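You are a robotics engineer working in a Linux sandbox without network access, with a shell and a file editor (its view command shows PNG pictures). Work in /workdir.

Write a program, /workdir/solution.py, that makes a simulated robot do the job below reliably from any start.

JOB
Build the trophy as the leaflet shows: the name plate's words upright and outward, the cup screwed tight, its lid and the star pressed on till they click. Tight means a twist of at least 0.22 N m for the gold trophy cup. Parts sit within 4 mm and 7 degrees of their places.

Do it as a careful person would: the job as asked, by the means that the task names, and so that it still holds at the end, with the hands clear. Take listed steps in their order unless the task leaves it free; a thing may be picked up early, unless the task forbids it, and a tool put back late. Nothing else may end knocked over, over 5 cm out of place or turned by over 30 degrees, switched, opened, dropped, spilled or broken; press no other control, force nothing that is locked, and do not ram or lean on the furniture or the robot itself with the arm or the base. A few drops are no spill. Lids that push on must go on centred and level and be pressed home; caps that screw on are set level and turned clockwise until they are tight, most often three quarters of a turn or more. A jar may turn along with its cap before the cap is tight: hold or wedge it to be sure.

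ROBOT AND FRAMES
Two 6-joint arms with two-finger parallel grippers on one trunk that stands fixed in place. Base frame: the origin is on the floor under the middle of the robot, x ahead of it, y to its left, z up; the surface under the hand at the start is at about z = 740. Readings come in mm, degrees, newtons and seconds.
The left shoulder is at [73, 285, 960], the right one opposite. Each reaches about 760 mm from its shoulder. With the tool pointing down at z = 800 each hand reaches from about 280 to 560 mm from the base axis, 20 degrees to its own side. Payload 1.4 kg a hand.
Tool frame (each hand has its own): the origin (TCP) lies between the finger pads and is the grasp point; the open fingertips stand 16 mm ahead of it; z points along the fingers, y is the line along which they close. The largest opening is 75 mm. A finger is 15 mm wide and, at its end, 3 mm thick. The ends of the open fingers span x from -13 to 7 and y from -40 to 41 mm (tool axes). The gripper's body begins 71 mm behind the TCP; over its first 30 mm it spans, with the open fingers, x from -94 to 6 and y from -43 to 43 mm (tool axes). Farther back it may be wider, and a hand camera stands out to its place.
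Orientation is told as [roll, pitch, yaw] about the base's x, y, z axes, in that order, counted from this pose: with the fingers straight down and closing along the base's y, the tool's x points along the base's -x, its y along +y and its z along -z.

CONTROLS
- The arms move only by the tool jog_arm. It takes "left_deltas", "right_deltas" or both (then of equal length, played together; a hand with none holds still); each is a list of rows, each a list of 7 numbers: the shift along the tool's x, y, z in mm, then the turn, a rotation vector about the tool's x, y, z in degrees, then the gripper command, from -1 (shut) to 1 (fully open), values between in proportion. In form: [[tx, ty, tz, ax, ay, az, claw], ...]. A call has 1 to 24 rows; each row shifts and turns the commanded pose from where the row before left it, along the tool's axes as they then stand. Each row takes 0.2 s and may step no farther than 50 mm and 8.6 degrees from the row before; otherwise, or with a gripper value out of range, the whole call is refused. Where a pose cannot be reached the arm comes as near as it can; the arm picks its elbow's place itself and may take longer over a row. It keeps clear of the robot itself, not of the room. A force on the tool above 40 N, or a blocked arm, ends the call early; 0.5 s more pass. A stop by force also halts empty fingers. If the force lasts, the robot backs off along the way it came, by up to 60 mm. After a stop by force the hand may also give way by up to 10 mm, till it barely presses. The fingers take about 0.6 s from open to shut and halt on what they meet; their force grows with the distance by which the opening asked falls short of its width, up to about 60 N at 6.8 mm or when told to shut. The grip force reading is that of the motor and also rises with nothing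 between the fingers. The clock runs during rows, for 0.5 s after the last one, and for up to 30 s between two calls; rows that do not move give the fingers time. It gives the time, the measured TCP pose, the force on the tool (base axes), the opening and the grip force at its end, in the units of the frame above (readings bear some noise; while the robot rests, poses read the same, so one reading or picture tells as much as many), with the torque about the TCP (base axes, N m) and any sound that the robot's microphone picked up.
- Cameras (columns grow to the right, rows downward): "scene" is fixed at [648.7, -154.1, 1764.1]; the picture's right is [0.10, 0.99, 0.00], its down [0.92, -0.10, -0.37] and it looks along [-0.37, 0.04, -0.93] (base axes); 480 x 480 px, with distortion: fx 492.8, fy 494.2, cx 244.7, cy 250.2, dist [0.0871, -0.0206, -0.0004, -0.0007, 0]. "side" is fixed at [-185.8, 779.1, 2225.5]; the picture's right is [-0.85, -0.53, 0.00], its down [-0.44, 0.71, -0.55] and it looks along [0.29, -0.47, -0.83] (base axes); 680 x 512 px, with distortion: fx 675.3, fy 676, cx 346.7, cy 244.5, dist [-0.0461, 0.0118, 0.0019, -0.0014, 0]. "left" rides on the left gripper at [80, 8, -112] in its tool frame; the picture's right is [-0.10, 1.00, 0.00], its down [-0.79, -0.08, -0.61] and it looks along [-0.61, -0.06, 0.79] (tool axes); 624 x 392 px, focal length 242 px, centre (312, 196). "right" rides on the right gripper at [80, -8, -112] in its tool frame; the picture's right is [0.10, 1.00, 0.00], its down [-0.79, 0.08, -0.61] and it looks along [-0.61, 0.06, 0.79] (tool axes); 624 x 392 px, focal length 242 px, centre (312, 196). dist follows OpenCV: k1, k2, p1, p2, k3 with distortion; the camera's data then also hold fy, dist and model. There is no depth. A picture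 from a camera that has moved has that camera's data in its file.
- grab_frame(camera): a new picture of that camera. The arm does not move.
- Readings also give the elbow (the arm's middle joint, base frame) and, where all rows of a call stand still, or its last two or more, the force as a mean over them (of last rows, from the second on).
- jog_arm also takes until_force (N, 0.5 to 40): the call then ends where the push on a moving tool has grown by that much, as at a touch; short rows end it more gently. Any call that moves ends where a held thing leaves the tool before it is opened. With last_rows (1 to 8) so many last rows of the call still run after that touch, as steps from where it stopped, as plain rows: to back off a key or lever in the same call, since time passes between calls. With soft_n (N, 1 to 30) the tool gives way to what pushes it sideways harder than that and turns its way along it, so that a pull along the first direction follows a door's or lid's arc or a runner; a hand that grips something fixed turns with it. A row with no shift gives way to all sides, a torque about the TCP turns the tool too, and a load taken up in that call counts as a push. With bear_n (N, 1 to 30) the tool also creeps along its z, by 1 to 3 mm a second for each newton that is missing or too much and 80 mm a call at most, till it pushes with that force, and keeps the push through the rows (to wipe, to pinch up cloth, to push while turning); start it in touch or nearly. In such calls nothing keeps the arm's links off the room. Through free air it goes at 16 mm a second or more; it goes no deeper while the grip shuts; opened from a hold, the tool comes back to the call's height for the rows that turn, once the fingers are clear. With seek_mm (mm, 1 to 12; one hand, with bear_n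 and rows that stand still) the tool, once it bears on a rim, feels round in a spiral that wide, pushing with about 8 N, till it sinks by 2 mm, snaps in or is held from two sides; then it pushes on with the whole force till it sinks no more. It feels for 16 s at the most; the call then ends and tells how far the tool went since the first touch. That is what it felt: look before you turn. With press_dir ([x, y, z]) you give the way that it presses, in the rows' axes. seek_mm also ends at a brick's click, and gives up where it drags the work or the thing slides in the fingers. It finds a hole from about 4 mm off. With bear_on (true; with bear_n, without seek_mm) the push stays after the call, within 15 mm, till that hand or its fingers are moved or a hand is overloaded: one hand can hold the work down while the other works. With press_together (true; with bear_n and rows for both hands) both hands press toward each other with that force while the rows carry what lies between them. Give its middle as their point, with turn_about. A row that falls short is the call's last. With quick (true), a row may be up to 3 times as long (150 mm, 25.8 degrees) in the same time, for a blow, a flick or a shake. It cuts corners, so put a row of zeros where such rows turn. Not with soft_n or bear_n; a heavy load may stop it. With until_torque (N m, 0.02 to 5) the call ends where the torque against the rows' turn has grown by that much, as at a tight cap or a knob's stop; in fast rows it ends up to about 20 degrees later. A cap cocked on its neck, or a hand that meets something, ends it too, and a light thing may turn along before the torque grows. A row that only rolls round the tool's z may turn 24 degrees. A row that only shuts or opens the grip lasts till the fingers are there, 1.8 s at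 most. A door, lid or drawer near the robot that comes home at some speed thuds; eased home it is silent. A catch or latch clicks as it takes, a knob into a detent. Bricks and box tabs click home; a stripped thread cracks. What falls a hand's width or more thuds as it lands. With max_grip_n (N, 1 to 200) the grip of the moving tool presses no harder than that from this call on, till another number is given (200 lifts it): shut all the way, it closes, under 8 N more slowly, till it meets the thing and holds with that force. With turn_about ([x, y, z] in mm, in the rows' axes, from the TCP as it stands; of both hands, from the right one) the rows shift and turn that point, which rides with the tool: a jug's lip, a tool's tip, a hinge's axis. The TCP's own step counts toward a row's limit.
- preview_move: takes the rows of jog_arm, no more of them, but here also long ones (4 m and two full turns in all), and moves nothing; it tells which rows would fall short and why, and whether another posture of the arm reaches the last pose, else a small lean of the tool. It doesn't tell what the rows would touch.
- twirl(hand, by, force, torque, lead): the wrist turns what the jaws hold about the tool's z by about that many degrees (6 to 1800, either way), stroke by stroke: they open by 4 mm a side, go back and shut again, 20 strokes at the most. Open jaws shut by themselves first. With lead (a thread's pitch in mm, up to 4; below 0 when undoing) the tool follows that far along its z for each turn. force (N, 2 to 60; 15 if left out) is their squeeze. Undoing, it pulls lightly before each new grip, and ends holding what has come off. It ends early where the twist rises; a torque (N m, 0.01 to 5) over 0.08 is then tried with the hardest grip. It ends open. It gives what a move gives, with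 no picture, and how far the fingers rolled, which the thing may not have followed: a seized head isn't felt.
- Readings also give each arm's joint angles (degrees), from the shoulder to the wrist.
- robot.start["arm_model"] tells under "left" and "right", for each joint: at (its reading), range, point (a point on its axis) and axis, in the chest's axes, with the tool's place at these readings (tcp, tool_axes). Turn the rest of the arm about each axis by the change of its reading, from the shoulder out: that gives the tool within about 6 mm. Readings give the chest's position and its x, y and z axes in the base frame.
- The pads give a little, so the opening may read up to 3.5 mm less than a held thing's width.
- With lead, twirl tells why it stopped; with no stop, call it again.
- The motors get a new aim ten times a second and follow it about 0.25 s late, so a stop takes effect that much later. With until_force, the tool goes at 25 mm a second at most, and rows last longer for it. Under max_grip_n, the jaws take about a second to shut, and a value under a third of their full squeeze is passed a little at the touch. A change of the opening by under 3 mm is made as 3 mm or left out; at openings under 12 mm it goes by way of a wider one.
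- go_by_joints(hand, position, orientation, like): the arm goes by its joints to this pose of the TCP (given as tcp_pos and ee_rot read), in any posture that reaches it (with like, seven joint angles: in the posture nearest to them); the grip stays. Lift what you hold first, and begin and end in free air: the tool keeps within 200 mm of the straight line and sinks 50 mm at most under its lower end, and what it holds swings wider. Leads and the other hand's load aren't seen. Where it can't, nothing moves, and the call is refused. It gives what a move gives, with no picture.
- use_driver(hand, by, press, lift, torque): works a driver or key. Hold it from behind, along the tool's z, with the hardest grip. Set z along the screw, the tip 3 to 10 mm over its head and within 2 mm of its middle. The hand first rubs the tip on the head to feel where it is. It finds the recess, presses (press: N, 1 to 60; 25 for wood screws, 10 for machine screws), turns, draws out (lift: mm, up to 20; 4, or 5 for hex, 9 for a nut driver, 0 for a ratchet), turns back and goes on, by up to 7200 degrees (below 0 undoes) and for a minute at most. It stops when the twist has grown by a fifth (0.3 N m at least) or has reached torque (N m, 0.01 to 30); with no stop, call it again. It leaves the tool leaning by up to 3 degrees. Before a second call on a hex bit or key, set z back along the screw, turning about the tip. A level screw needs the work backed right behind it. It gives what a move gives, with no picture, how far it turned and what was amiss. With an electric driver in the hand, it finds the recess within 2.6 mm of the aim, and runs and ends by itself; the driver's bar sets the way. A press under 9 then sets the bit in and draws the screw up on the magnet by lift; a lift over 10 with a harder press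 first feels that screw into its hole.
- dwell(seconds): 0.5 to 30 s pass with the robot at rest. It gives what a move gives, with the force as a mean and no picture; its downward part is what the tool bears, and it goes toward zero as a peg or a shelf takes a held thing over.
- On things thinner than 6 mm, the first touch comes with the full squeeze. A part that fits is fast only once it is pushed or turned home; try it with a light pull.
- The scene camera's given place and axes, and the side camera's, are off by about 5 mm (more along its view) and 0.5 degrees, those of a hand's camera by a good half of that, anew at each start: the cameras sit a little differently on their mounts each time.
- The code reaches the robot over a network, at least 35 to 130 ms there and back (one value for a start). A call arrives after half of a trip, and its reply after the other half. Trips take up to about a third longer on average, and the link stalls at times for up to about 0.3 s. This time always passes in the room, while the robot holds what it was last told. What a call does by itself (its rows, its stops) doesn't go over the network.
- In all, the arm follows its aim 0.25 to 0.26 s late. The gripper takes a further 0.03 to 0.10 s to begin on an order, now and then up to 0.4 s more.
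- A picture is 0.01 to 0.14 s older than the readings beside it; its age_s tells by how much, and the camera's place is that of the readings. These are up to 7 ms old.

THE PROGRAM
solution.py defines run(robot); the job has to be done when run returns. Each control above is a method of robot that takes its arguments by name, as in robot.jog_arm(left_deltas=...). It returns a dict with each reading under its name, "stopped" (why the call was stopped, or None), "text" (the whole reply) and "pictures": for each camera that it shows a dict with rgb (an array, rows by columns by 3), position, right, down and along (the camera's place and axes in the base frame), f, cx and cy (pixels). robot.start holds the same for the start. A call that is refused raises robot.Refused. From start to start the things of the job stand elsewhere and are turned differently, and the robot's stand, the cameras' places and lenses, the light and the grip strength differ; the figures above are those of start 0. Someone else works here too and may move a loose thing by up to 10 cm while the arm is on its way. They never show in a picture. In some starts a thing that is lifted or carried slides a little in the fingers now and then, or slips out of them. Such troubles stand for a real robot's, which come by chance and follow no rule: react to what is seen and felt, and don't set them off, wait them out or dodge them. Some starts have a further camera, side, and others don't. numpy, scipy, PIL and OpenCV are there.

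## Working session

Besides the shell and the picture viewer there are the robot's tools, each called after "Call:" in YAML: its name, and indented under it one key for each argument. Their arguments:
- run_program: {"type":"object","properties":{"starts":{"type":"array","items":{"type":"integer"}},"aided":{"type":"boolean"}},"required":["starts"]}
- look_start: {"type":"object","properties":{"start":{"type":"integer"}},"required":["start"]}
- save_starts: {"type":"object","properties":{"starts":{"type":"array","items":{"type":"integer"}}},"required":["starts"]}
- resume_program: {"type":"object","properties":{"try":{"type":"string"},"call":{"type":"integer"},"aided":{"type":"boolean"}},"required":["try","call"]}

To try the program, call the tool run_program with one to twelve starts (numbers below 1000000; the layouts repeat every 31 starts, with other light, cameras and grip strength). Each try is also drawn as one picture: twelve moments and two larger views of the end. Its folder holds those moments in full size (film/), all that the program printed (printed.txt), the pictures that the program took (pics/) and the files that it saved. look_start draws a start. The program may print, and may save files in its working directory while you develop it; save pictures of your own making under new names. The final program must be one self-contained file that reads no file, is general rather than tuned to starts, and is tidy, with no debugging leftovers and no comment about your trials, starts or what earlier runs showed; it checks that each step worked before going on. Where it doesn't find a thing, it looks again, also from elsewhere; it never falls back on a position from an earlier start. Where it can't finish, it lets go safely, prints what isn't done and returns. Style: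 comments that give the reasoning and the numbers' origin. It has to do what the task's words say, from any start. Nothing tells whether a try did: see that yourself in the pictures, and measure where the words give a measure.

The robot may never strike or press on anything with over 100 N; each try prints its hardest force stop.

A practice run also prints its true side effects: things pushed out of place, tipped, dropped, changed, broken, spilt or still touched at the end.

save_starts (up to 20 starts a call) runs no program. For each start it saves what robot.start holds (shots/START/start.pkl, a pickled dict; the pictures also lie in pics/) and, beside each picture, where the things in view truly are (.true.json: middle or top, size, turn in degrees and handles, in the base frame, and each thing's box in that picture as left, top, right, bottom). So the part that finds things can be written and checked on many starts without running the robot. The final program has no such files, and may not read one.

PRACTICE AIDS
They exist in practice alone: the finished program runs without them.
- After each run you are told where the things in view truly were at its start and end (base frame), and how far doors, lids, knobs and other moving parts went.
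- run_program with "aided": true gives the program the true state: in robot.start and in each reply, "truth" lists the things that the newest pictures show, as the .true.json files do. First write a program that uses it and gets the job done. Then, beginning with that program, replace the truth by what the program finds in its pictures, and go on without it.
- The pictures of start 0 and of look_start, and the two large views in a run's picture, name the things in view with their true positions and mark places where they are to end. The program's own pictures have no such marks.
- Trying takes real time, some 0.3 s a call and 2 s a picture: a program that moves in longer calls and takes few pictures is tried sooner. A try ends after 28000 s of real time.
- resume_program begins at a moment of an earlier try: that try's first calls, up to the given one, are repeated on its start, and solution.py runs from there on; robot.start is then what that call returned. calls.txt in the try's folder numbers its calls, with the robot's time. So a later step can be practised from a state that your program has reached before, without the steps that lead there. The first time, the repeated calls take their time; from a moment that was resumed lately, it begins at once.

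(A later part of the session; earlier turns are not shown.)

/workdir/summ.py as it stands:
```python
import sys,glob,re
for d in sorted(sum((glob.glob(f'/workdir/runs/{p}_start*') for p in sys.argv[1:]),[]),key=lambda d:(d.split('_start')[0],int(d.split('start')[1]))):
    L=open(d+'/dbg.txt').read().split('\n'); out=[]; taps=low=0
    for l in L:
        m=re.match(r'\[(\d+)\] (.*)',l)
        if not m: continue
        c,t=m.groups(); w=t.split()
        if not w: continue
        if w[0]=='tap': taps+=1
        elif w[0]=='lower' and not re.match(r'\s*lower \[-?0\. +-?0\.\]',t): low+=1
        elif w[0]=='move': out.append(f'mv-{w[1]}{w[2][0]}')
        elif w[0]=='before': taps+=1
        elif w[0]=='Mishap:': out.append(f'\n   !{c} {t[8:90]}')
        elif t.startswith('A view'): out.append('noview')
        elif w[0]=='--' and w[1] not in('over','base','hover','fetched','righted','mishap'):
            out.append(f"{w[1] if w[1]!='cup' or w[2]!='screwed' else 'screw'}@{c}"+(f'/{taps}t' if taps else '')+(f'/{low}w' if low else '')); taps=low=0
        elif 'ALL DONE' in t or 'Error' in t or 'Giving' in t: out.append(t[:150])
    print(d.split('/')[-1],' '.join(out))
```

Call:
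run_program:
  starts: [7,12,13,15,26,28,29,30,0,1]
  aided: true

```text
start 7: the program ran to its end; ended at 1157 s after 672 calls; force stops 0; side effects: none; picture: runs/061_start7/film.png
truly, at the start (base frame, mm): trophy base middle [500.0, -76.0, 824.0], turned -135.0 degrees; silver name plate middle [705.0, 24.0, 763.0], turned -120.0 degrees; white marble drum middle [520.0, 194.0, 749.0], turned -67.0 degrees; gold column dish middle [486.0, -213.0, 746.0], turned 164.0 degrees; blue column middle [610.0, -115.0, 775.0], turned -48.0 degrees; silver column top middle [354.0, -416.0, 748.0], turned -174.0 degrees; gold cup stem middle [430.0, -153.0, 754.0], turned 48.0 degrees; gold trophy cup middle [554.0, 47.0, 769.0], turned -149.0 degrees; gold cup lid middle [344.0, 4.0, 755.0], turned 115.0 degrees; red star middle [375.0, -92.0, 746.0], turned -45.0 degrees
truly, at the end (base frame, mm): trophy base middle [237.0, -125.0, 824.0], turned 156.0 degrees; silver name plate middle [256.0, -85.0, 764.0], turned 156.0 degrees; white marble drum middle [236.0, -128.0, 779.0], turned -89.0 degrees; gold column dish middle [236.0, -128.0, 794.0], turned 167.0 degrees; blue column middle [236.0, -128.0, 827.0], turned -47.0 degrees; silver column top middle [236.0, -128.0, 863.0], turned -151.0 degrees; gold cup stem middle [236.0, -127.0, 885.0], turned 26.0 degrees; gold trophy cup middle [236.0, -127.0, 928.0], turned -15.0 degrees; gold cup lid middle [236.0, -127.0, 966.0], turned 132.0 degrees; red star middle [236.0, -127.0, 998.0], turned -23.0 degrees; ribbon spool middle [382.0, -693.0, 754.0], turned -128.0 degrees
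ALL DONE

start 12: the program ran to its end; ended at 1632 s after 943 calls; force stops 0; side effects: none; picture: runs/061_start12/film.png
truly, at the start (base frame, mm): trophy base middle [529.0, -82.0, 824.0], turned 22.0 degrees; silver name plate middle [574.0, 159.0, 763.0], turned -75.0 degrees; white marble drum middle [326.0, 222.0, 749.0], turned -86.0 degrees; gold column dish middle [443.0, 43.0, 746.0], turned -104.0 degrees; blue column middle [536.0, 362.0, 775.0], turned 158.0 degrees; silver column top middle [401.0, -125.0, 748.0], turned -68.0 degrees; gold cup stem middle [329.0, -21.0, 754.0], turned 33.0 degrees; gold trophy cup middle [471.0, -226.0, 769.0], turned 165.0 degrees; gold cup lid middle [286.0, -260.0, 755.0], turned 143.0 degrees; red star middle [381.0, 326.0, 746.0], turned 140.0 degrees; parts stand middle [581.0, 135.0, 747.0], turned -75.0 degrees; leaflet middle [741.0, -61.0, 873.0], turned -91.0 degrees
truly, at the end (base frame, mm): trophy base middle [245.0, -121.0, 824.0], turned 142.0 degrees; silver name plate middle [271.0, -86.0, 764.0], turned 142.0 degrees; white marble drum middle [244.0, -124.0, 779.0], turned -139.0 degrees; gold column dish middle [243.0, -124.0, 794.0], turned -141.0 degrees; blue column middle [243.0, -123.0, 827.0], turned 44.0 degrees; silver column top middle [243.0, -123.0, 864.0], turned -102.0 degrees; gold cup stem middle [244.0, -123.0, 885.0], turned -47.0 degrees; gold trophy cup middle [243.0, -123.0, 928.0], turned -180.0 degrees; gold cup lid middle [243.0, -123.0, 966.0], turned 135.0 degrees; red star middle [243.0, -123.0, 998.0], turned -38.0 degrees
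ALL DONE

start 13: the program ran to its end; ended at 1218 s after 678 calls; force stops 0; side effects: none; picture: runs/061_start13/film.png
truly, at the start (base frame, mm): trophy base middle [587.0, 61.0, 824.0], turned -32.0 degrees; silver name plate middle [577.0, 260.0, 763.0], turned -88.0 degrees; white marble drum middle [483.0, 336.0, 749.0], turned 107.0 degrees; gold column dish middle [548.0, -61.0, 746.0], turned 89.0 degrees; blue column middle [475.0, 133.0, 775.0], turned 23.0 degrees; silver column top middle [560.0, -187.0, 748.0], turned -173.0 degrees; gold cup stem middle [351.0, 108.0, 754.0], turned 27.0 degrees; gold trophy cup middle [388.0, -242.0, 769.0], turned 19.0 degrees; gold cup lid middle [572.0, -286.0, 755.0], turned -120.0 degrees; red star middle [677.0, 272.0, 746.0], turned -20.0 degrees
truly, at the end (base frame, mm): trophy base middle [352.0, -117.0, 824.0], turned 122.0 degrees; silver name plate middle [390.0, -93.0, 764.0], turned 122.0 degrees; white marble drum middle [350.0, -118.0, 779.0], turned -41.0 degrees; gold column dish middle [350.0, -119.0, 794.0], turned 0.0 degrees; blue column middle [349.0, -119.0, 827.0], turned -85.0 degrees; silver column top middle [349.0, -118.0, 864.0], turned 107.0 degrees; gold cup stem middle [350.0, -118.0, 885.0], turned -121.0 degrees; gold trophy cup middle [350.0, -118.0, 928.0], turned 99.0 degrees; gold cup lid middle [350.0, -118.0, 967.0], turned -88.0 degrees; red star middle [350.0, -118.0, 998.0], turned -57.0 degrees; parts stand middle [575.0, 235.0, 747.0], turned -88.0 degrees
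ALL DONE

start 15: the program ran to its end; ended at 1288 s after 745 calls; force stops 0; side effects: none; picture: runs/061_start15/film.png
truly, at the start (base frame, mm): trophy base middle [409.0, -252.0, 824.0], turned 159.0 degrees; silver name plate middle [551.0, 11.0, 763.0], turned -107.0 degrees; white marble drum middle [505.0, 168.0, 749.0], turned -26.0 degrees; gold column dish middle [397.0, -392.0, 746.0], turned 169.0 degrees; blue column middle [418.0, -41.0, 775.0], turned 162.0 degrees; silver column top middle [687.0, -446.0, 748.0], turned 174.0 degrees; gold cup stem middle [427.0, 174.0, 754.0], turned -158.0 degrees; gold trophy cup middle [549.0, -441.0, 769.0], turned -178.0 degrees; gold cup lid middle [634.0, -197.0, 755.0], turned -80.0 degrees; red star middle [539.0, -316.0, 746.0], turned 157.0 degrees; parts stand middle [544.0, -13.0, 747.0], turned -107.0 degrees
truly, at the end (base frame, mm): trophy base middle [362.0, -167.0, 824.0], turned 115.0 degrees; silver name plate middle [401.0, -149.0, 764.0], turned 115.0 degrees; white marble drum middle [359.0, -168.0, 779.0], turned 176.0 degrees; gold column dish middle [359.0, -169.0, 794.0], turned 117.0 degrees; blue column middle [359.0, -168.0, 827.0], turned 63.0 degrees; silver column top middle [360.0, -169.0, 864.0], turned 126.0 degrees; gold cup stem middle [359.0, -168.0, 885.0], turned 34.0 degrees; gold trophy cup middle [359.0, -169.0, 928.0], turned -71.0 degrees; gold cup lid middle [359.0, -169.0, 967.0], turned -72.0 degrees; red star middle [359.0, -169.0, 998.0], turned -64.0 degrees
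ALL DONE

start 26: the program ran to its end; ended at 1339 s after 732 calls; force stops 0; side effects: none; picture: runs/061_start26/film.png
truly, at the start (base frame, mm): trophy base middle [504.0, 24.0, 824.0], turned 69.0 degrees; silver name plate middle [643.0, 153.0, 763.0], turned -86.0 degrees; white marble drum middle [627.0, -74.0, 749.0], turned 137.0 degrees; gold column dish middle [588.0, -285.0, 746.0], turned 134.0 degrees; blue column middle [458.0, 239.0, 775.0], turned 123.0 degrees; silver column top middle [497.0, -308.0, 748.0], turned -97.0 degrees; gold cup stem middle [420.0, 165.0, 754.0], turned 101.0 degrees; gold trophy cup middle [501.0, -166.0, 769.0], turned 90.0 degrees; gold cup lid middle [371.0, -176.0, 755.0], turned 12.0 degrees; red star middle [430.0, -86.0, 746.0], turned -98.0 degrees; parts stand middle [645.0, 128.0, 747.0], turned -86.0 degrees
truly, at the end (base frame, mm): trophy base middle [368.0, -391.0, 824.0], turned 95.0 degrees; silver name plate middle [412.0, -387.0, 764.0], turned 95.0 degrees; white marble drum middle [365.0, -391.0, 779.0], turned 66.0 degrees; gold column dish middle [365.0, -390.0, 794.0], turned 64.0 degrees; blue column middle [365.0, -390.0, 827.0], turned -29.0 degrees; silver column top middle [365.0, -390.0, 864.0], turned 180.0 degrees; gold cup stem middle [366.0, -391.0, 885.0], turned -59.0 degrees; gold trophy cup middle [365.0, -391.0, 928.0], turned 167.0 degrees; gold cup lid middle [365.0, -391.0, 967.0], turned -30.0 degrees; red star middle [365.0, -391.0, 998.0], turned -85.0 degrees
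ALL DONE

start 28: the program ran to its end; ended at 1379 s after 811 calls; force stops 0; side effects: none; picture: runs/061_start28/film.png
truly, at the start (base frame, mm): trophy base middle [315.0, -37.0, 824.0], turned 121.0 degrees; silver name plate middle [422.0, 302.0, 763.0], turned -94.0 degrees; white marble drum middle [324.0, 248.0, 749.0], turned -131.0 degrees; gold column dish middle [438.0, -2.0, 746.0], turned 20.0 degrees; blue column middle [517.0, -40.0, 775.0], turned -9.0 degrees; silver column top middle [281.0, -193.0, 748.0], turned -50.0 degrees; gold cup stem middle [229.0, 289.0, 754.0], turned -172.0 degrees; gold trophy cup middle [516.0, -236.0, 769.0], turned 80.0 degrees; gold cup lid middle [326.0, -282.0, 755.0], turned 169.0 degrees; red star middle [388.0, -157.0, 746.0], turned -100.0 degrees; parts stand middle [420.0, 277.0, 747.0], turned -94.0 degrees
truly, at the end (base frame, mm): trophy base middle [269.0, 74.0, 824.0], turned 49.0 degrees; silver name plate middle [303.0, 45.0, 764.0], turned 49.0 degrees; white marble drum middle [267.0, 75.0, 779.0], turned 36.0 degrees; gold column dish middle [267.0, 75.0, 794.0], turned -143.0 degrees; blue column middle [267.0, 75.0, 827.0], turned -179.0 degrees; silver column top middle [267.0, 75.0, 864.0], turned 172.0 degrees; gold cup stem middle [267.0, 76.0, 885.0], turned 44.0 degrees; gold trophy cup middle [267.0, 75.0, 928.0], turned 158.0 degrees; gold cup lid middle [267.0, 75.0, 966.0], turned -110.0 degrees; red star middle [267.0, 75.0, 998.0], turned -133.0 degrees; parts stand middle [418.0, 277.0, 747.0], turned -94.0 degrees
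ALL DONE

start 29: the program ran to its end; ended at 1372 s after 765 calls; force stops 0; side effects: none; picture: runs/061_start29/film.png
truly, at the start (base frame, mm): trophy base middle [476.0, -185.0, 824.0], turned -135.0 degrees; silver name plate middle [565.0, 153.0, 763.0], turned -80.0 degrees; white marble drum middle [387.0, 117.0, 749.0], turned -70.0 degrees; gold column dish middle [495.0, 140.0, 746.0], turned -91.0 degrees; blue column middle [418.0, 296.0, 775.0], turned -74.0 degrees; silver column top middle [583.0, -16.0, 748.0], turned 46.0 degrees; gold cup stem middle [638.0, 202.0, 754.0], turned -7.0 degrees; gold trophy cup middle [368.0, -57.0, 769.0], turned -163.0 degrees; gold cup lid middle [591.0, -330.0, 755.0], turned 101.0 degrees; red star middle [588.0, -109.0, 746.0], turned -24.0 degrees
truly, at the end (base frame, mm): trophy base middle [345.0, -191.0, 824.0], turned 113.0 degrees; silver name plate middle [385.0, -173.0, 764.0], turned 113.0 degrees; white marble drum middle [342.0, -192.0, 779.0], turned -180.0 degrees; gold column dish middle [342.0, -192.0, 794.0], turned 110.0 degrees; blue column middle [341.0, -192.0, 827.0], turned 104.0 degrees; silver column top middle [342.0, -192.0, 863.0], turned -59.0 degrees; gold cup stem middle [342.0, -192.0, 885.0], turned 179.0 degrees; gold trophy cup middle [342.0, -192.0, 928.0], turned -122.0 degrees; gold cup lid middle [342.0, -192.0, 966.0], turned 131.0 degrees; red star middle [342.0, -192.0, 998.0], turned -68.0 degrees
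ALL DONE

start 30: the program ran to its end; ended at 1396 s after 805 calls; force stops 0; side effects: none; picture: runs/061_start30/film.png
truly, at the start (base frame, mm): trophy base middle [498.0, -108.0, 824.0], turned -79.0 degrees; silver name plate middle [619.0, 259.0, 763.0], turned -70.0 degrees; white marble drum middle [533.0, 210.0, 749.0], turned -97.0 degrees; gold column dish middle [629.0, -77.0, 746.0], turned 58.0 degrees; blue column middle [461.0, 215.0, 775.0], turned -92.0 degrees; silver column top middle [521.0, 120.0, 748.0], turned 162.0 degrees; gold cup stem middle [393.0, 293.0, 754.0], turned -106.0 degrees; gold trophy cup middle [613.0, 17.0, 769.0], turned 90.0 degrees; gold cup lid middle [520.0, -340.0, 755.0], turned 160.0 degrees; red star middle [519.0, 398.0, 746.0], turned -176.0 degrees
truly, at the end (base frame, mm): trophy base middle [409.0, -283.0, 824.0], turned 92.0 degrees; silver name plate middle [454.0, -281.0, 764.0], turned 92.0 degrees; white marble drum middle [407.0, -283.0, 779.0], turned 103.0 degrees; gold column dish middle [407.0, -283.0, 794.0], turned -46.0 degrees; blue column middle [407.0, -283.0, 827.0], turned 116.0 degrees; silver column top middle [407.0, -283.0, 864.0], turned 9.0 degrees; gold cup stem middle [407.0, -283.0, 885.0], turned 49.0 degrees; gold trophy cup middle [407.0, -283.0, 928.0], turned 118.0 degrees; gold cup lid middle [407.0, -283.0, 967.0], turned 161.0 degrees; red star middle [407.0, -283.0, 998.0], turned -89.0 degrees
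ALL DONE

start 0: the program ran to its end; ended at 1063 s after 610 calls; force stops 0; side effects: none; picture: runs/061_start0/film.png
truly, at the start (base frame, mm): trophy base middle [336.0, -165.0, 824.0], turned -98.0 degrees; silver name plate middle [467.0, 98.0, 763.0], turned -94.0 degrees; white marble drum middle [492.0, -93.0, 749.0], turned -76.0 degrees; gold column dish middle [357.0, -427.0, 746.0], turned -138.0 degrees; blue column middle [388.0, -14.0, 775.0], turned -54.0 degrees; silver column top middle [494.0, -198.0, 748.0], turned 39.0 degrees; gold cup stem middle [370.0, 119.0, 754.0], turned 31.0 degrees; gold trophy cup middle [231.0, -478.0, 769.0], turned -164.0 degrees; gold cup lid middle [263.0, -345.0, 755.0], turned -144.0 degrees; red star middle [226.0, 285.0, 746.0], turned -9.0 degrees; parts stand middle [466.0, 73.0, 747.0], turned -94.0 degrees; leaflet middle [663.0, -20.0, 873.0], turned -90.0 degrees
truly, at the end (base frame, mm): trophy base middle [303.0, -166.0, 824.0], turned 123.0 degrees; silver name plate middle [340.0, -141.0, 764.0], turned 123.0 degrees; white marble drum middle [301.0, -167.0, 779.0], turned -150.0 degrees; gold column dish middle [301.0, -167.0, 794.0], turned -165.0 degrees; blue column middle [300.0, -166.0, 827.0], turned -163.0 degrees; silver column top middle [301.0, -167.0, 863.0], turned -42.0 degrees; gold cup stem middle [301.0, -167.0, 885.0], turned -99.0 degrees; gold trophy cup middle [301.0, -168.0, 928.0], turned -34.0 degrees; gold cup lid middle [301.0, -168.0, 966.0], turned -50.0 degrees; red star middle [301.0, -168.0, 998.0], turned -58.0 degrees
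ALL DONE

start 1: the program ran to its end; ended at 700 s after 328 calls; force stops 0; side effects: none; picture: runs/061_start1/film.png
truly, at the start (base frame, mm): trophy base middle [224.0, -150.0, 824.0], turned 44.0 degrees; silver name plate middle [503.0, 53.0, 763.0], turned -122.0 degrees; white marble drum middle [286.0, 10.0, 749.0], turned 126.0 degrees; gold column dish middle [229.0, -316.0, 746.0], turned -61.0 degrees; blue column middle [481.0, -102.0, 775.0], turned 111.0 degrees; silver column top middle [361.0, -159.0, 748.0], turned -65.0 degrees; gold cup stem middle [290.0, 170.0, 754.0], turned 14.0 degrees; gold trophy cup middle [366.0, -302.0, 769.0], turned 15.0 degrees; gold cup lid middle [474.0, -217.0, 755.0], turned -163.0 degrees; red star middle [491.0, 161.0, 746.0], turned 47.0 degrees; parts stand middle [490.0, 31.0, 747.0], turned -122.0 degrees; leaflet middle [675.0, -186.0, 873.0], turned -89.0 degrees
truly, at the end (base frame, mm): trophy base middle [224.0, -150.0, 824.0], turned 44.0 degrees; silver name plate middle [503.0, 53.0, 763.0], turned -122.0 degrees; white marble drum middle [286.0, 10.0, 749.0], turned 126.0 degrees; gold column dish middle [229.0, -316.0, 746.0], turned -61.0 degrees; blue column middle [481.0, -102.0, 775.0], turned 111.0 degrees; silver column top middle [361.0, -159.0, 748.0], turned -65.0 degrees; gold cup stem middle [290.0, 170.0, 754.0], turned 14.0 degrees; gold trophy cup middle [366.0, -302.0, 769.0], turned 15.0 degrees; gold cup lid middle [474.0, -217.0, 755.0], turned -163.0 degrees; red star middle [491.0, 161.0, 746.0], turned 47.0 degrees
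experiment>attempt Trouble('too many mishaps')
```

```bash
cd /workdir && python summ.py 061
```

```text
061_start0 kit@55 mv-baser name@107/1t drum@142/2t dish@187/2t/5w column@219/2t top@255/2t stem@286/2t cup@315/2t screw@471 lid@532/2t met@562 star@602/2t ALL DONE
061_start1 
   !83 not to be found: base. 
   !117 not to be found: base. 
   !151 not to be found: base. 
   !185 not to be found: base. 
   !219 not to be found: base. 
   !253 not to be found: base. 
   !287 not to be found: base. 
   !321 not to be found: base.
061_start7 kit@55 mv-baser name@122/2t mv-drumr drum@194/5t dish@230/2t column@263/2t top@299/2t stem@332/2t mv-cupr cup@397/5t screw@554 lid@596/2t met@627 star@664/2t ALL DONE
061_start12 kit@55 mv-baser name@115/1t drum@156/2t dish@192/2t mv-columnl 
   !361 the column does not go in. mv-columnr column@448/43t top@483/2t stem@519/3t 
   !532 the right arm stopped: stopped in row 8 (right hand): the held thing left the tool met@568 mv-cupl cup@644/8t screw@798 lid@866/2t met@897 star@935/2t ALL DONE
061_start13 kit@55 mv-basel name@109/1t mv-druml drum@168/2t dish@208/2t mv-columnr column@261/3t top@296/2t stem@331/2t/2w cup@360/2t screw@517 lid@585/2t mv-starl met@630 star@670/3t ALL DONE
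061_start15 kit@55 mv-baser 
   !75 the base is not where it was. name@124/1t mv-druml drum@179/2t dish@216/2t column@247/2t mv-topr top@302/2t mv-steml stem@361/3t cup@405/5t screw@559 mv-lidr lid@650/2t mv-starr met@702 star@737/3t ALL DONE
061_start26 kit@55 mv-baser name@111/1t mv-baser mv-drumr drum@195/2t dish@234/2t mv-columnl 
   !260 the column is not where it was. column@315/3t top@350/2t stem@386/2t cup@417/2t screw@574 lid@620/2t 
   !645 the fingers did not close on the star as they should. met@688 star@724/2t ALL DONE
061_start28 kit@55 mv-baser name@108/1t drum@142/2t dish@179/2t 
   !307 the column does not go in. mv-columnl column@366/35t top@403/3t stem@442/2t/3w mv-cupr cup@492/2t screw@648 mv-lidr lid@738/2t met@767 star@803/2t ALL DONE
061_start29 kit@55 mv-baser name@107/1t drum@146/2t mv-dishl dish@206/2t mv-columnl column@265/3t mv-topr top@320/2t mv-steml stem@377/2t cup@405/2t screw@558 lid@622/2t mv-starr 
   !669 the left arm stopped: stopped in row 7 (left hand): the held thing left the tool;  met@714 star@757/4t ALL DONE
061_start30 kit@55 mv-baser name@115/1t mv-baser mv-druml drum@197/2t mv-dishr dish@255/2t mv-columnl column@309/3t mv-topl top@370/4t mv-steml stem@423/2t mv-cupl cup@477/2t screw@634 lid@699/2t met@731 star@797/10t ALL DONE
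```

```bash
cd /workdir && head -c 5000 runs/061_start1/dbg.txt; cat src/e_find.py
```

```text
[57]     sight plate 0.72 0.66 [-1.24 -0.76  0.2 ] [-0.   -0.01  0.01]
[57]     sight drum 0.83 0.88 [-0.99 -0.6   0.38] [-0.01 -0.   -0.  ]
[57]     sight dish 0.64 0.74 [-2.07 -1.83  0.04] [-0.  0. -0.]
[57]     sight column 0.69 0.75 [ 0.45 -2.02 -1.07] [-0.   -0.01  0.  ]
[57]     sight top 0.32 0.49 [-1.72 -0.35 -0.03] [0. 0. 0.]
[57]     sight top 0.0 0.0 [18.13 10.2  -0.03] [-0.  0. -0.]
[57]     sight stem 0.87 0.9 [-0.73 -1.04  0.06] [ 0.01  0.   -0.  ]
[57]     sight cup 0.09 0.0 [  9.98 -20.95   0.95] [-0.  0.  0.]
[57]     sight cup 0.1 0.0 [  6.89 -26.58   1.12] [ 0.  0. -0.]
[57]     sight lid 0.83 0.86 [-1.12 -0.4   0.05] [-0.  0.  0.]
[57]     sight star 0.77 0.73 [-0.17 -0.88 -0.2 ] [-0.   -0.   -0.85]
[57]     sight stand 0.88 0.72 [-1.24 -0.72  0.2 ] [-0.01 -0.01  0.01]
[59]     sight top 0.81 0.82 [-1.53  2.15 -0.24] [-0. -0.  0.]
[59]     sight cup 0.78 0.86 [-1.64  4.36 -0.21] [0.01 0.01 0.  ]
[61]     stock ['base'] {}
[68]     stock ['base'] {}
[75]     stock ['base'] {}
[83]     stock ['base'] {}
[83] Mishap: not to be found: base.
[83]  survey>take_stock
[84]   truth base [224.0, -150.0, 824.0] y44 t0 | plate [503.0, 53.0, 763.0] y-122 t2 | drum [286.0, 10.0, 749.0] y126 t0 | dish [229.0, -316.0, 746.0] y-61 t0 | column [481.0, -102.0, 775.0] y111 t0 | top [361.0, -159.0, 748.0] y-65 t0 | stem [290.0, 170.0, 754.0] y14 t0 | cup [366.0, -302.0, 769.0] y15 t0 | lid [474.0, -217.0, 755.0] y-163 t0 | star [491.0, 161.0, 746.0] y47 t95 | stand [490.0, 31.0, 747.0] y-122 t0 | leaflet [675.0, -186.0, 873.0] y-89 t0 | stock carton [710.0, 420.0, 785.0] y-97 t0
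[84] -- mishap call 84 clock 195.1 cpu 34
[91]     sight plate 0.74 0.66 [0.44 0.24 0.1 ] [-0.01 -0.01 -0.12]
[91]     sight drum 0.83 0.89 [0.25 0.33 0.34] [-0.01 -0.    0.  ]
[91]     sight dish 0.66 0.75 [ 0.5   0.71 -0.11] [ 0. -0.  0.]
[91]     sight column 0.71 0.75 [ 0.2   0.41 -0.96] [-0.   -0.01  0.  ]
[91]     sight top 0.34 0.51 [-0.02 -1.77 -0.05] [ 0.  0. -0.]
[91]     sight stem 0.87 0.9 [0.14 0.26 0.2 ] [ 0.01  0.   -0.  ]
[91]     sight cup 0.06 0.0 [ 10.07 -26.09   1.13] [-0.  0.  0.]
[91]     sight cup 0.08 0.0 [37.87 39.67 -0.64] [-0.    0.01  0.  ]
[91]     sight lid 0.82 0.85 [-0.12  0.3  -0.03] [ 0.  0. -0.]
[91]     sight star 0.78 0.73 [ 0.16  0.52 -0.09] [-0.   -0.    0.18]
[91]     sight stand 0.88 0.72 [0.35 0.25 0.12] [-0.01 -0.01 -0.08]
[93]     sight cup 0.76 0.85 [-0.37  0.13  0.05] [ 0.02  0.01 -0.  ]
[95]     stock ['base'] {}
[102]     stock ['base'] {}
[109]     stock ['base'] {}
[117]     stock ['base'] {}
[117] Mishap: not to be found: base.
[117]  recover>take_stock
[118]   truth base [224.0, -150.0, 824.0] y44 t0 | plate [503.0, 53.0, 763.0] y-122 t2 | drum [286.0, 10.0, 749.0] y126 t0 | dish [229.0, -316.0, 746.0] y-61 t0 | column [481.0, -102.0, 775.0] y111 t0 | top [361.0, -159.0, 748.0] y-65 t0 | stem [290.0, 170.0, 754.0] y14 t0 | cup [366.0, -302.0, 769.0] y15 t0 | lid [474.0, -217.0, 755.0] y-163 t0 | star [491.0, 161.0, 746.0] y47 t95 | stand [490.0, 31.0, 747.0] y-122 t0 | leaflet [675.0, -186.0, 873.0] y-89 t0 | stock carton [710.0, 420.0, 785.0] y-97 t0
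[118] -- mishap call 118 clock 265.7 cpu 37
[125]     sight plate 0.73 0.65 [0.59 0.9  0.21] [ 0.   -0.01  0.02]
[125]     sight drum 0.82 0.88 [0.67 0.95 0.51] [-0.01 -0.    0.  ]
[125]     sight dish 0.69 0.76 [ 1.02  1.97 -0.1 ] [-0.  0. -0.]
[125]     sight column 0.67 0.74 [ 0.6   0.99 -1.1 ] [-0.01 -0.01  0.  ]
[125]     sight top 0.46 0.6 [0.77 0.69 0.01] [ 0.  0. -0.]
[125]     sight stem 0.89 0.91 [0.79 0.8  0.2 ] [0.01 0.   0.  ]
[125]     sight cup 0.04 0.0 [ 6.18  8.18 -0.2 ] [-0. -0.  0.]
[125]     sight cup 0.1 0.0 [44.37 29.66 -0.26] [-0.  0.  0.]
[125]     sight lid 0.81 0.84 [ 0.57  1.09 -0.09] [0.   0.01 0.  ]
[125]     sight star 0.77 0.73 [0.67 0.83 0.02] [-0.01 -0.01 -0.2 ]
[125]     sight stand 0.88 0.73 [0.72 0.97 0.16] [-0.01 -0.01 -0.04]
[127]     sight cup 0.73 0.83 [ 1.42 -0.18 -0.18] [ 0.02  0.   -0.  ]
[129]     stock ['base'] {}
[136]     stock ['base'] {}
[143]     stock ['base'] {}
[151]     stock ['base'] {}
[151] Mishap: not to be found: base.
[151]  recover>take_stock
[152]   truth base [224.0, -150.0, 824.0] y44 t0 | plate [503.0, 53.0, 763.0] y-122 t2 | drum [286.0, 10.0, 749.0] y126 t0 | dish [229.0, -316.0, 746.0] y-61 t0 | column [481.0, -102.0, 775.0] y111 t0 | top [361.0, -159.0, 748.0] y-65 t0 | stem [290.0, 170.0, 754.0] y14 t0 | cup [366.0, -302.0, 769.0] y15 t0 | lid [474.0, -217.0, 755.0] y-163 t0 | star [491.0, 161.0, 746.0] y47 t95 | stand [490.0, 31.0, 747.0] y-122 t0 | leaflet [675.0, -186.0, 873.0] y-89 t0 | stock carton [710.0, 420.0, 785.0] y-97 t0
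[152] -- mishap call 152 clock 336.7 cpu 40
[159]     sight plate 0.72 0.66 [-0.13  0.1   0.28] [-0.01 -0.01 -0.1 ]
[159]     sight drum 0.87 0.91 [-0.36 -0.18  0.38] [-0.01 -0.    0.  ]
[159]     sight dish 0.68 0.76 [-0.36  0.22 -0.19] [ 0. -0. -0.]
[159]     sight column 0.74 0.76 [-0.54 -0.16 -1.02] [-0.   -0.01 -0.  ]
[159]     sight

# ---------------------------------------------------------------------------------------------
# Finding things on the table, and measuring the arms' errors by them.
# ---------------------------------------------------------------------------------------------

KIT = ('base', 'rack', 'drum', 'dish', 'column', 'top', 'stem', 'cup', 'lid', 'star')
ROUND = KIT[2:-1]
STANDING = (10, 10, 10, 0.02, 0.02, 0.02)       # spreads for View.fit: a round part on the table
TURNED = (10, 10, 10, 0.02, 0.02, 10)           # the same for a thing whose heading shows
SYMMETRY = {'base': 4, 'rack': 2, 'stand': 2, 'plate': 2, 'star': 5}      # headings with nearly the same outline


def merit(view, model, fit):
    """0 to 1: how well edges and colours together bear a fit out."""
    return np.sqrt(fit.support * view.likeness(model.moved(fit.pose)))


def sightings(view, name, model, fallen=False):
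    """Tries the thing on every patch of its colour; if it may have fallen, also toppled. Returns (merit, pose) pairs."""
    # The first piece is a thing's body; a half-built trophy is best told by its blue column.
    body = Model(model.pieces[0], *(pair for pair in model.pieces[1:] if pair[0].colour == BLUE))
    rests = [(1, resting(name))] + [(0.9, rest) for rest in toppled(name) if fallen]
    found = []
    for blob in view.blobs([body.pieces[-1][0].colour]):
        tries = [(odds * score, T) for odds, rest in rests for score, T in match(view, name, model, body, rest, *blob)]
        found += sorted(tries, key=lambda pair: -pair[0])[:1]
    return found


def match(view, name, model, body, rest, middle, area, long_axis):
    """Yields merit and pose of the thing resting on one patch of colour, unless it is quite unlike it."""
    body = body.moved(rest)
    patch = Model(body.pieces[-1])
    spot = view.on_level(middle, TABLE + patch.middle[2]) - patch.middle * Z
    folds = SYMMETRY.get(name, 1 if abs(rest[2, 2]) > 0.99 else 2)
    yaws = np.arange(0, 360 / SYMMETRY.get(name, 1), 12) if folds > 1 else [0]
    if SYMMETRY.get(name) == 2:
        yaws = [heading(np.subtract(*view.on_level([middle + long_axis, middle], TABLE)))]
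    guesses = [shift(spot) @ turn(Z, yaw) for yaw in yaws]
    outline = cv2.convexHull(view.pixels(carry(guesses[0], patch.points)).astype(np.float32))
    if norm(spot - place(view.pose)) > 1600 or not 0.3 < area / max(cv2.contourArea(outline), 1) < 1.8:
        return
    guess = max(guesses, key=lambda T: view.likeness(body.moved(T)))
    if view.likeness(body.moved(guess)) < 0.35:
        return
    if folds == 1:
        fit = view.fit(model, guess @ rest, STANDING, 7)
    else:
        rough = view.fit(body, guess, TURNED, 7).pose
        fits = [view.fit(model, rough @ turn(Z, 360 * k / folds) @ rest, TURNED) for k in range(folds)]
        fit = max(fits, key=lambda fit: merit(view, model, fit))
    yield merit(view, model, fit), on_table(view, model, fit.pose, rest)


def on_table(view, model, T, rest):
    """Slides a fitted pose along the line of sight till the thing rests on the table."""
    way = carry(T, model.middle) - place(view.pose)
    return shift(way * (TABLE + rest[2, 3] - T[2, 3]) / way[2]) @ T


def identify(seen, taken=()):
    """The pose of each thing, by vote over its sightings (name: list). No two share a spot, nor one of those taken."""
    names, spots, votes = list(seen), list(taken), []
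    for name in names:
        for score, T in seen[name]:
            middle = carry(T, MODELS[name].middle)[:2]
            k = next((k for k, spot in enumerate(spots) if norm(spot - middle) < 25), len(spots))
            if score > 0.5 and k >= len(taken):
                spots += [middle] * (k == len(spots))
                votes.append((name, k, score ** 4, T))
    tally = np.zeros((len(names), len(spots)))
    for name, k, weight, _ in votes:
        tally[names.index(name), k] += weight
    poses = {}
    for row, k in zip(*linear_sum_assignment(-tally)):
        own = [(weight, T) for name, spot, weight, T in votes if (name, spot) == (names[row], k)]
        if tally[row, k] > 0.4:
            poses[names[row]] = max((T for _, T in own), key=lambda T: sum(
                weight * np.exp(-norm(place(T) - place(U)) / 5 - norm(rotvec(T @ inverse(U))) / 10) for weight, U in own))
    return poses


class Rig:
    """Where an arm's tool and camera truly are, given the joint angles that it reads.

    The errors are six joint offsets, a shift of the shoulder, a shift of the tool and a turn of
    the camera. Their spreads follow the job sheet: 2 to 6 degrees, mostly in the wrist.
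    """

    SPREAD = np.r_[1.5, 1.5, 1.5, 5, 3, 3, [15] * 3, [0.5] * 3, [0.3] * 3]
    SAG = np.array([0, 0.4, 0.3, 0.9, 2.4, 0]) / 300    # degrees per mm of the hand's lever, measured

    def __init__(self, side):
        self.side, self.mount, self.errors = side, MOUNTS[side], np.zeros(len(self.SPREAD))

    def sag(self, q):
        tool, places, axes = chain(self.side, q)
        weight_at = place(tool @ shift(-44, 0, -90))
        return self.SAG * (np.cross(axes, weight_at[..., None, :] - places) @ -Z)

    def tool(self, q, errors=None):
        e = self.errors if errors is None else errors
        return shift(e[6:9]) @ chain(self.side, q + e[:6] + self.sag(q))[0] @ shift(e[9:12])

    def joints(self, T):
        e = self.errors
        q = solve_joints(self.side, shift(-e[6:9]) @ T @ shift(-e[9:12])) - e[:6]
        return q - self.sag(q - self.sag(q))

    def camera(self, q, errors=None):
        e = self.errors if errors is None else errors
        return self.tool(q, e) @ twist(e[12:]) @ self.mount

    def measure_mount(self, views):
        """The open fingers show where the camera sits (about 3 mm and 0.3 degrees off its drawing)."""
        views = [view.posed(MOUNTS[self.side]) for view in views]
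        for view in views:
            view.cover = PALM
        poses = np.array([view.fit(fingers(75), np.eye(4), [3] * 3 + [0.3] * 3, 14).pose for view in views])
        self.mount = inverse(shift(np.median(place(poses), 0)) @ twist(np.median(rotvec(poses), 0))) @ MOUNTS[self.side]


def adjust(rigs, marks, spread, pictures, tolerance):
    """One robust step of bundle adjustment on the rigs' errors and the marks' places.

    marks: (present places, expected places); spread: of the expected ones, per axis.
    pictures: (rig, joint angles, [(mark's index, its place in the camera frame, covariance)]).
    Each picture is also allowed its own 1 mm and 0.15 degrees, for sag and play in the joints.
    """
    places, expected = marks
    n = len(Rig.SPREAD)
    state = np.concatenate([rig.errors for rig in rigs] + [(places - expected).ravel()])
    H = np.diag(1 / np.concatenate([Rig.SPREAD] * len(rigs) + [spread] * len(places)) ** 2.0)
    g = -H @ state
    for rig, q, seen in pictures:
        if not seen:
            continue
        index, points, covariances = (np.array(column) for column in zip(*seen))
        C, first = rig.camera(q), n * rigs.index(rig)
        world = carry(C, points)
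        misfit = world - places[index]
        J = np.zeros((len(seen), 3, len(state)))
        for k, nudge in enumerate(np.eye(n) * 0.01):
            J[:, :, first + k] = (carry(rig.camera(q, rig.errors + nudge), points) - world) / 0.01
        play = np.vstack([np.c_[np.eye(3), np.radians(0.15) * np.cross(np.eye(3), p - place(C))] for p in world])
        S = play @ play.T
        for k, covariance in enumerate(C[:3, :3] @ covariances @ C[:3, :3].T):
            rows = slice(3 * k, 3 * k + 3)
            J[k, :, n * len(rigs) + 3 * index[k]:][:, :3] = -np.eye(3)
            distance = misfit[k] @ np.linalg.solve(covariance + tolerance ** 2 * np.eye(3), misfit[k])
            S[rows, rows] += covariance * (1 + distance) ** 2
        J = J.reshape(-1, len(state))
        weighted = np.linalg.solve(S, J).T
        H, g = H + weighted @ J, g - weighted @ misfit.ravel()
    step = np.linalg.solve(H, g)
    for k, rig in enumerate(rigs):
        rig.errors = rig.errors + step[n * k:n * k + n]
    places += step[n * len(rigs):].reshape(-1, 3)


def small_blobs(view):
    """Middles (pixels) of the patches that have the size of a part, from the stem to the base."""
    found = []
    for middle, area, _ in view.blobs([GREY, GOLD, RED, BLUE]):
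        distance = norm(view.on_level(middle, TABLE) - place(view.pose))
        if 300 < area * (distance / view.f) ** 2 < 20000 and distance < 1600:
            found.append(middle)
    return np.reshape(found, (-1, 2))


def align_roughly(rig, views, marks):
    """Brings a hand's pictures into line with the marks that the fixed camera has found."""
    pairs = [(view, small_blobs(view)) for view in views]
    pairs = [(view, view.posed(np.eye(4)).rays(blobs)) for view, blobs in pairs if len(blobs)]
    wrists = np.mgrid[-10:10.1:2, -8:8.1:2, -8:8.1:2].reshape(3, -1).T
    score = np.zeros(len(wrists))
    for view, rays in pairs:
        C = inverse(rig.camera(view.reading + np.c_[0 * wrists, wrists]))
        ways = marks @ C[:, :3, :3].transpose(0, 2, 1) + place(C)[:, None]
        cosines = (ways / norm(ways, axis=2, keepdims=True) @ rays.T).max(1)
        score += np.exp((cosines - 1) / np.radians(2.5) ** 2).sum(1)
    rig.errors[3:6] += wrists[score.argmax()]
    places = marks.copy()
    for tolerance in (20, 20, 15, 10, 7, 5, 5):
        pictures = []
        for view, rays in pairs:
            ways = carry(inverse(rig.camera(view.reading)), places)
            nearest = (ways / norm(ways, axis=1, keepdims=True) @ rays.T).argmax(0)
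            pictures.append((rig, view.reading, [(k, ray * norm(ways[k]), 16 * np.eye(3) + 1e5 * np.outer(ray, ray))
                                                 for k, ray in zip(nearest, rays)]))
        adjust([rig], (places, marks), [6, 6, 10], pictures, tolerance)


def calibrate(surveys, poses):
    """Refines the rigs and the things' poses by the edges in all pictures; surveys: {rig: views}."""
    names = list(poses)
    expected = np.array([carry(poses[name], MODELS[name].middle) for name in names])
    places = expected.copy()
    for reach in (8, 3):
        pictures, turns = [], {name: [0.0] for name in names}
        for rig, views in surveys.items():
            for view in views:
                view, seen = view.posed(rig.camera(view.reading)), []
                for k, name in enumerate(names):
                    model, R = MODELS[name], view.pose[:3, :3]
                    others = sum((MODELS[other].moved(poses[other]) for other in names if other != name and
                                  norm(place(poses[other]) - places[k]) < 150), Model())
                    fit = view.fit(model, poses[name], TURNED if name in SYMMETRY else STANDING, reach, others)
                    if merit(view, model, fit) > 0.55:
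                        point = carry(inverse(view.pose) @ fit.pose, model.middle)
                        # Blur may make a small thing look a few percent larger or smaller: nearer or farther.
                        covariance = R.T @ np.linalg.inv(fit.information[:3, :3] + 1e-4 * np.eye(3)) @ R
                        seen.append((k, point, covariance + 0.04 ** 2 * np.outer(point, point) + 0.1 * np.eye(3)))
                        turns[name].append(rotvec(fit.pose @ inverse(poses[name]))[2])
                pictures.append((rig, view.reading, seen))
        for tolerance in (6, 3, 2, 2):
            adjust(list(surveys), (places, expected), [50, 50, 0.3], pictures, tolerance)
        for k, name in enumerate(names):
            T = turn(Z, np.median(turns[name])) @ poses[name]
            poses[name] = shift((places[k] - carry(T, MODELS[name].middle)) * [1, 1, 0]) @ T
    return pictures
```

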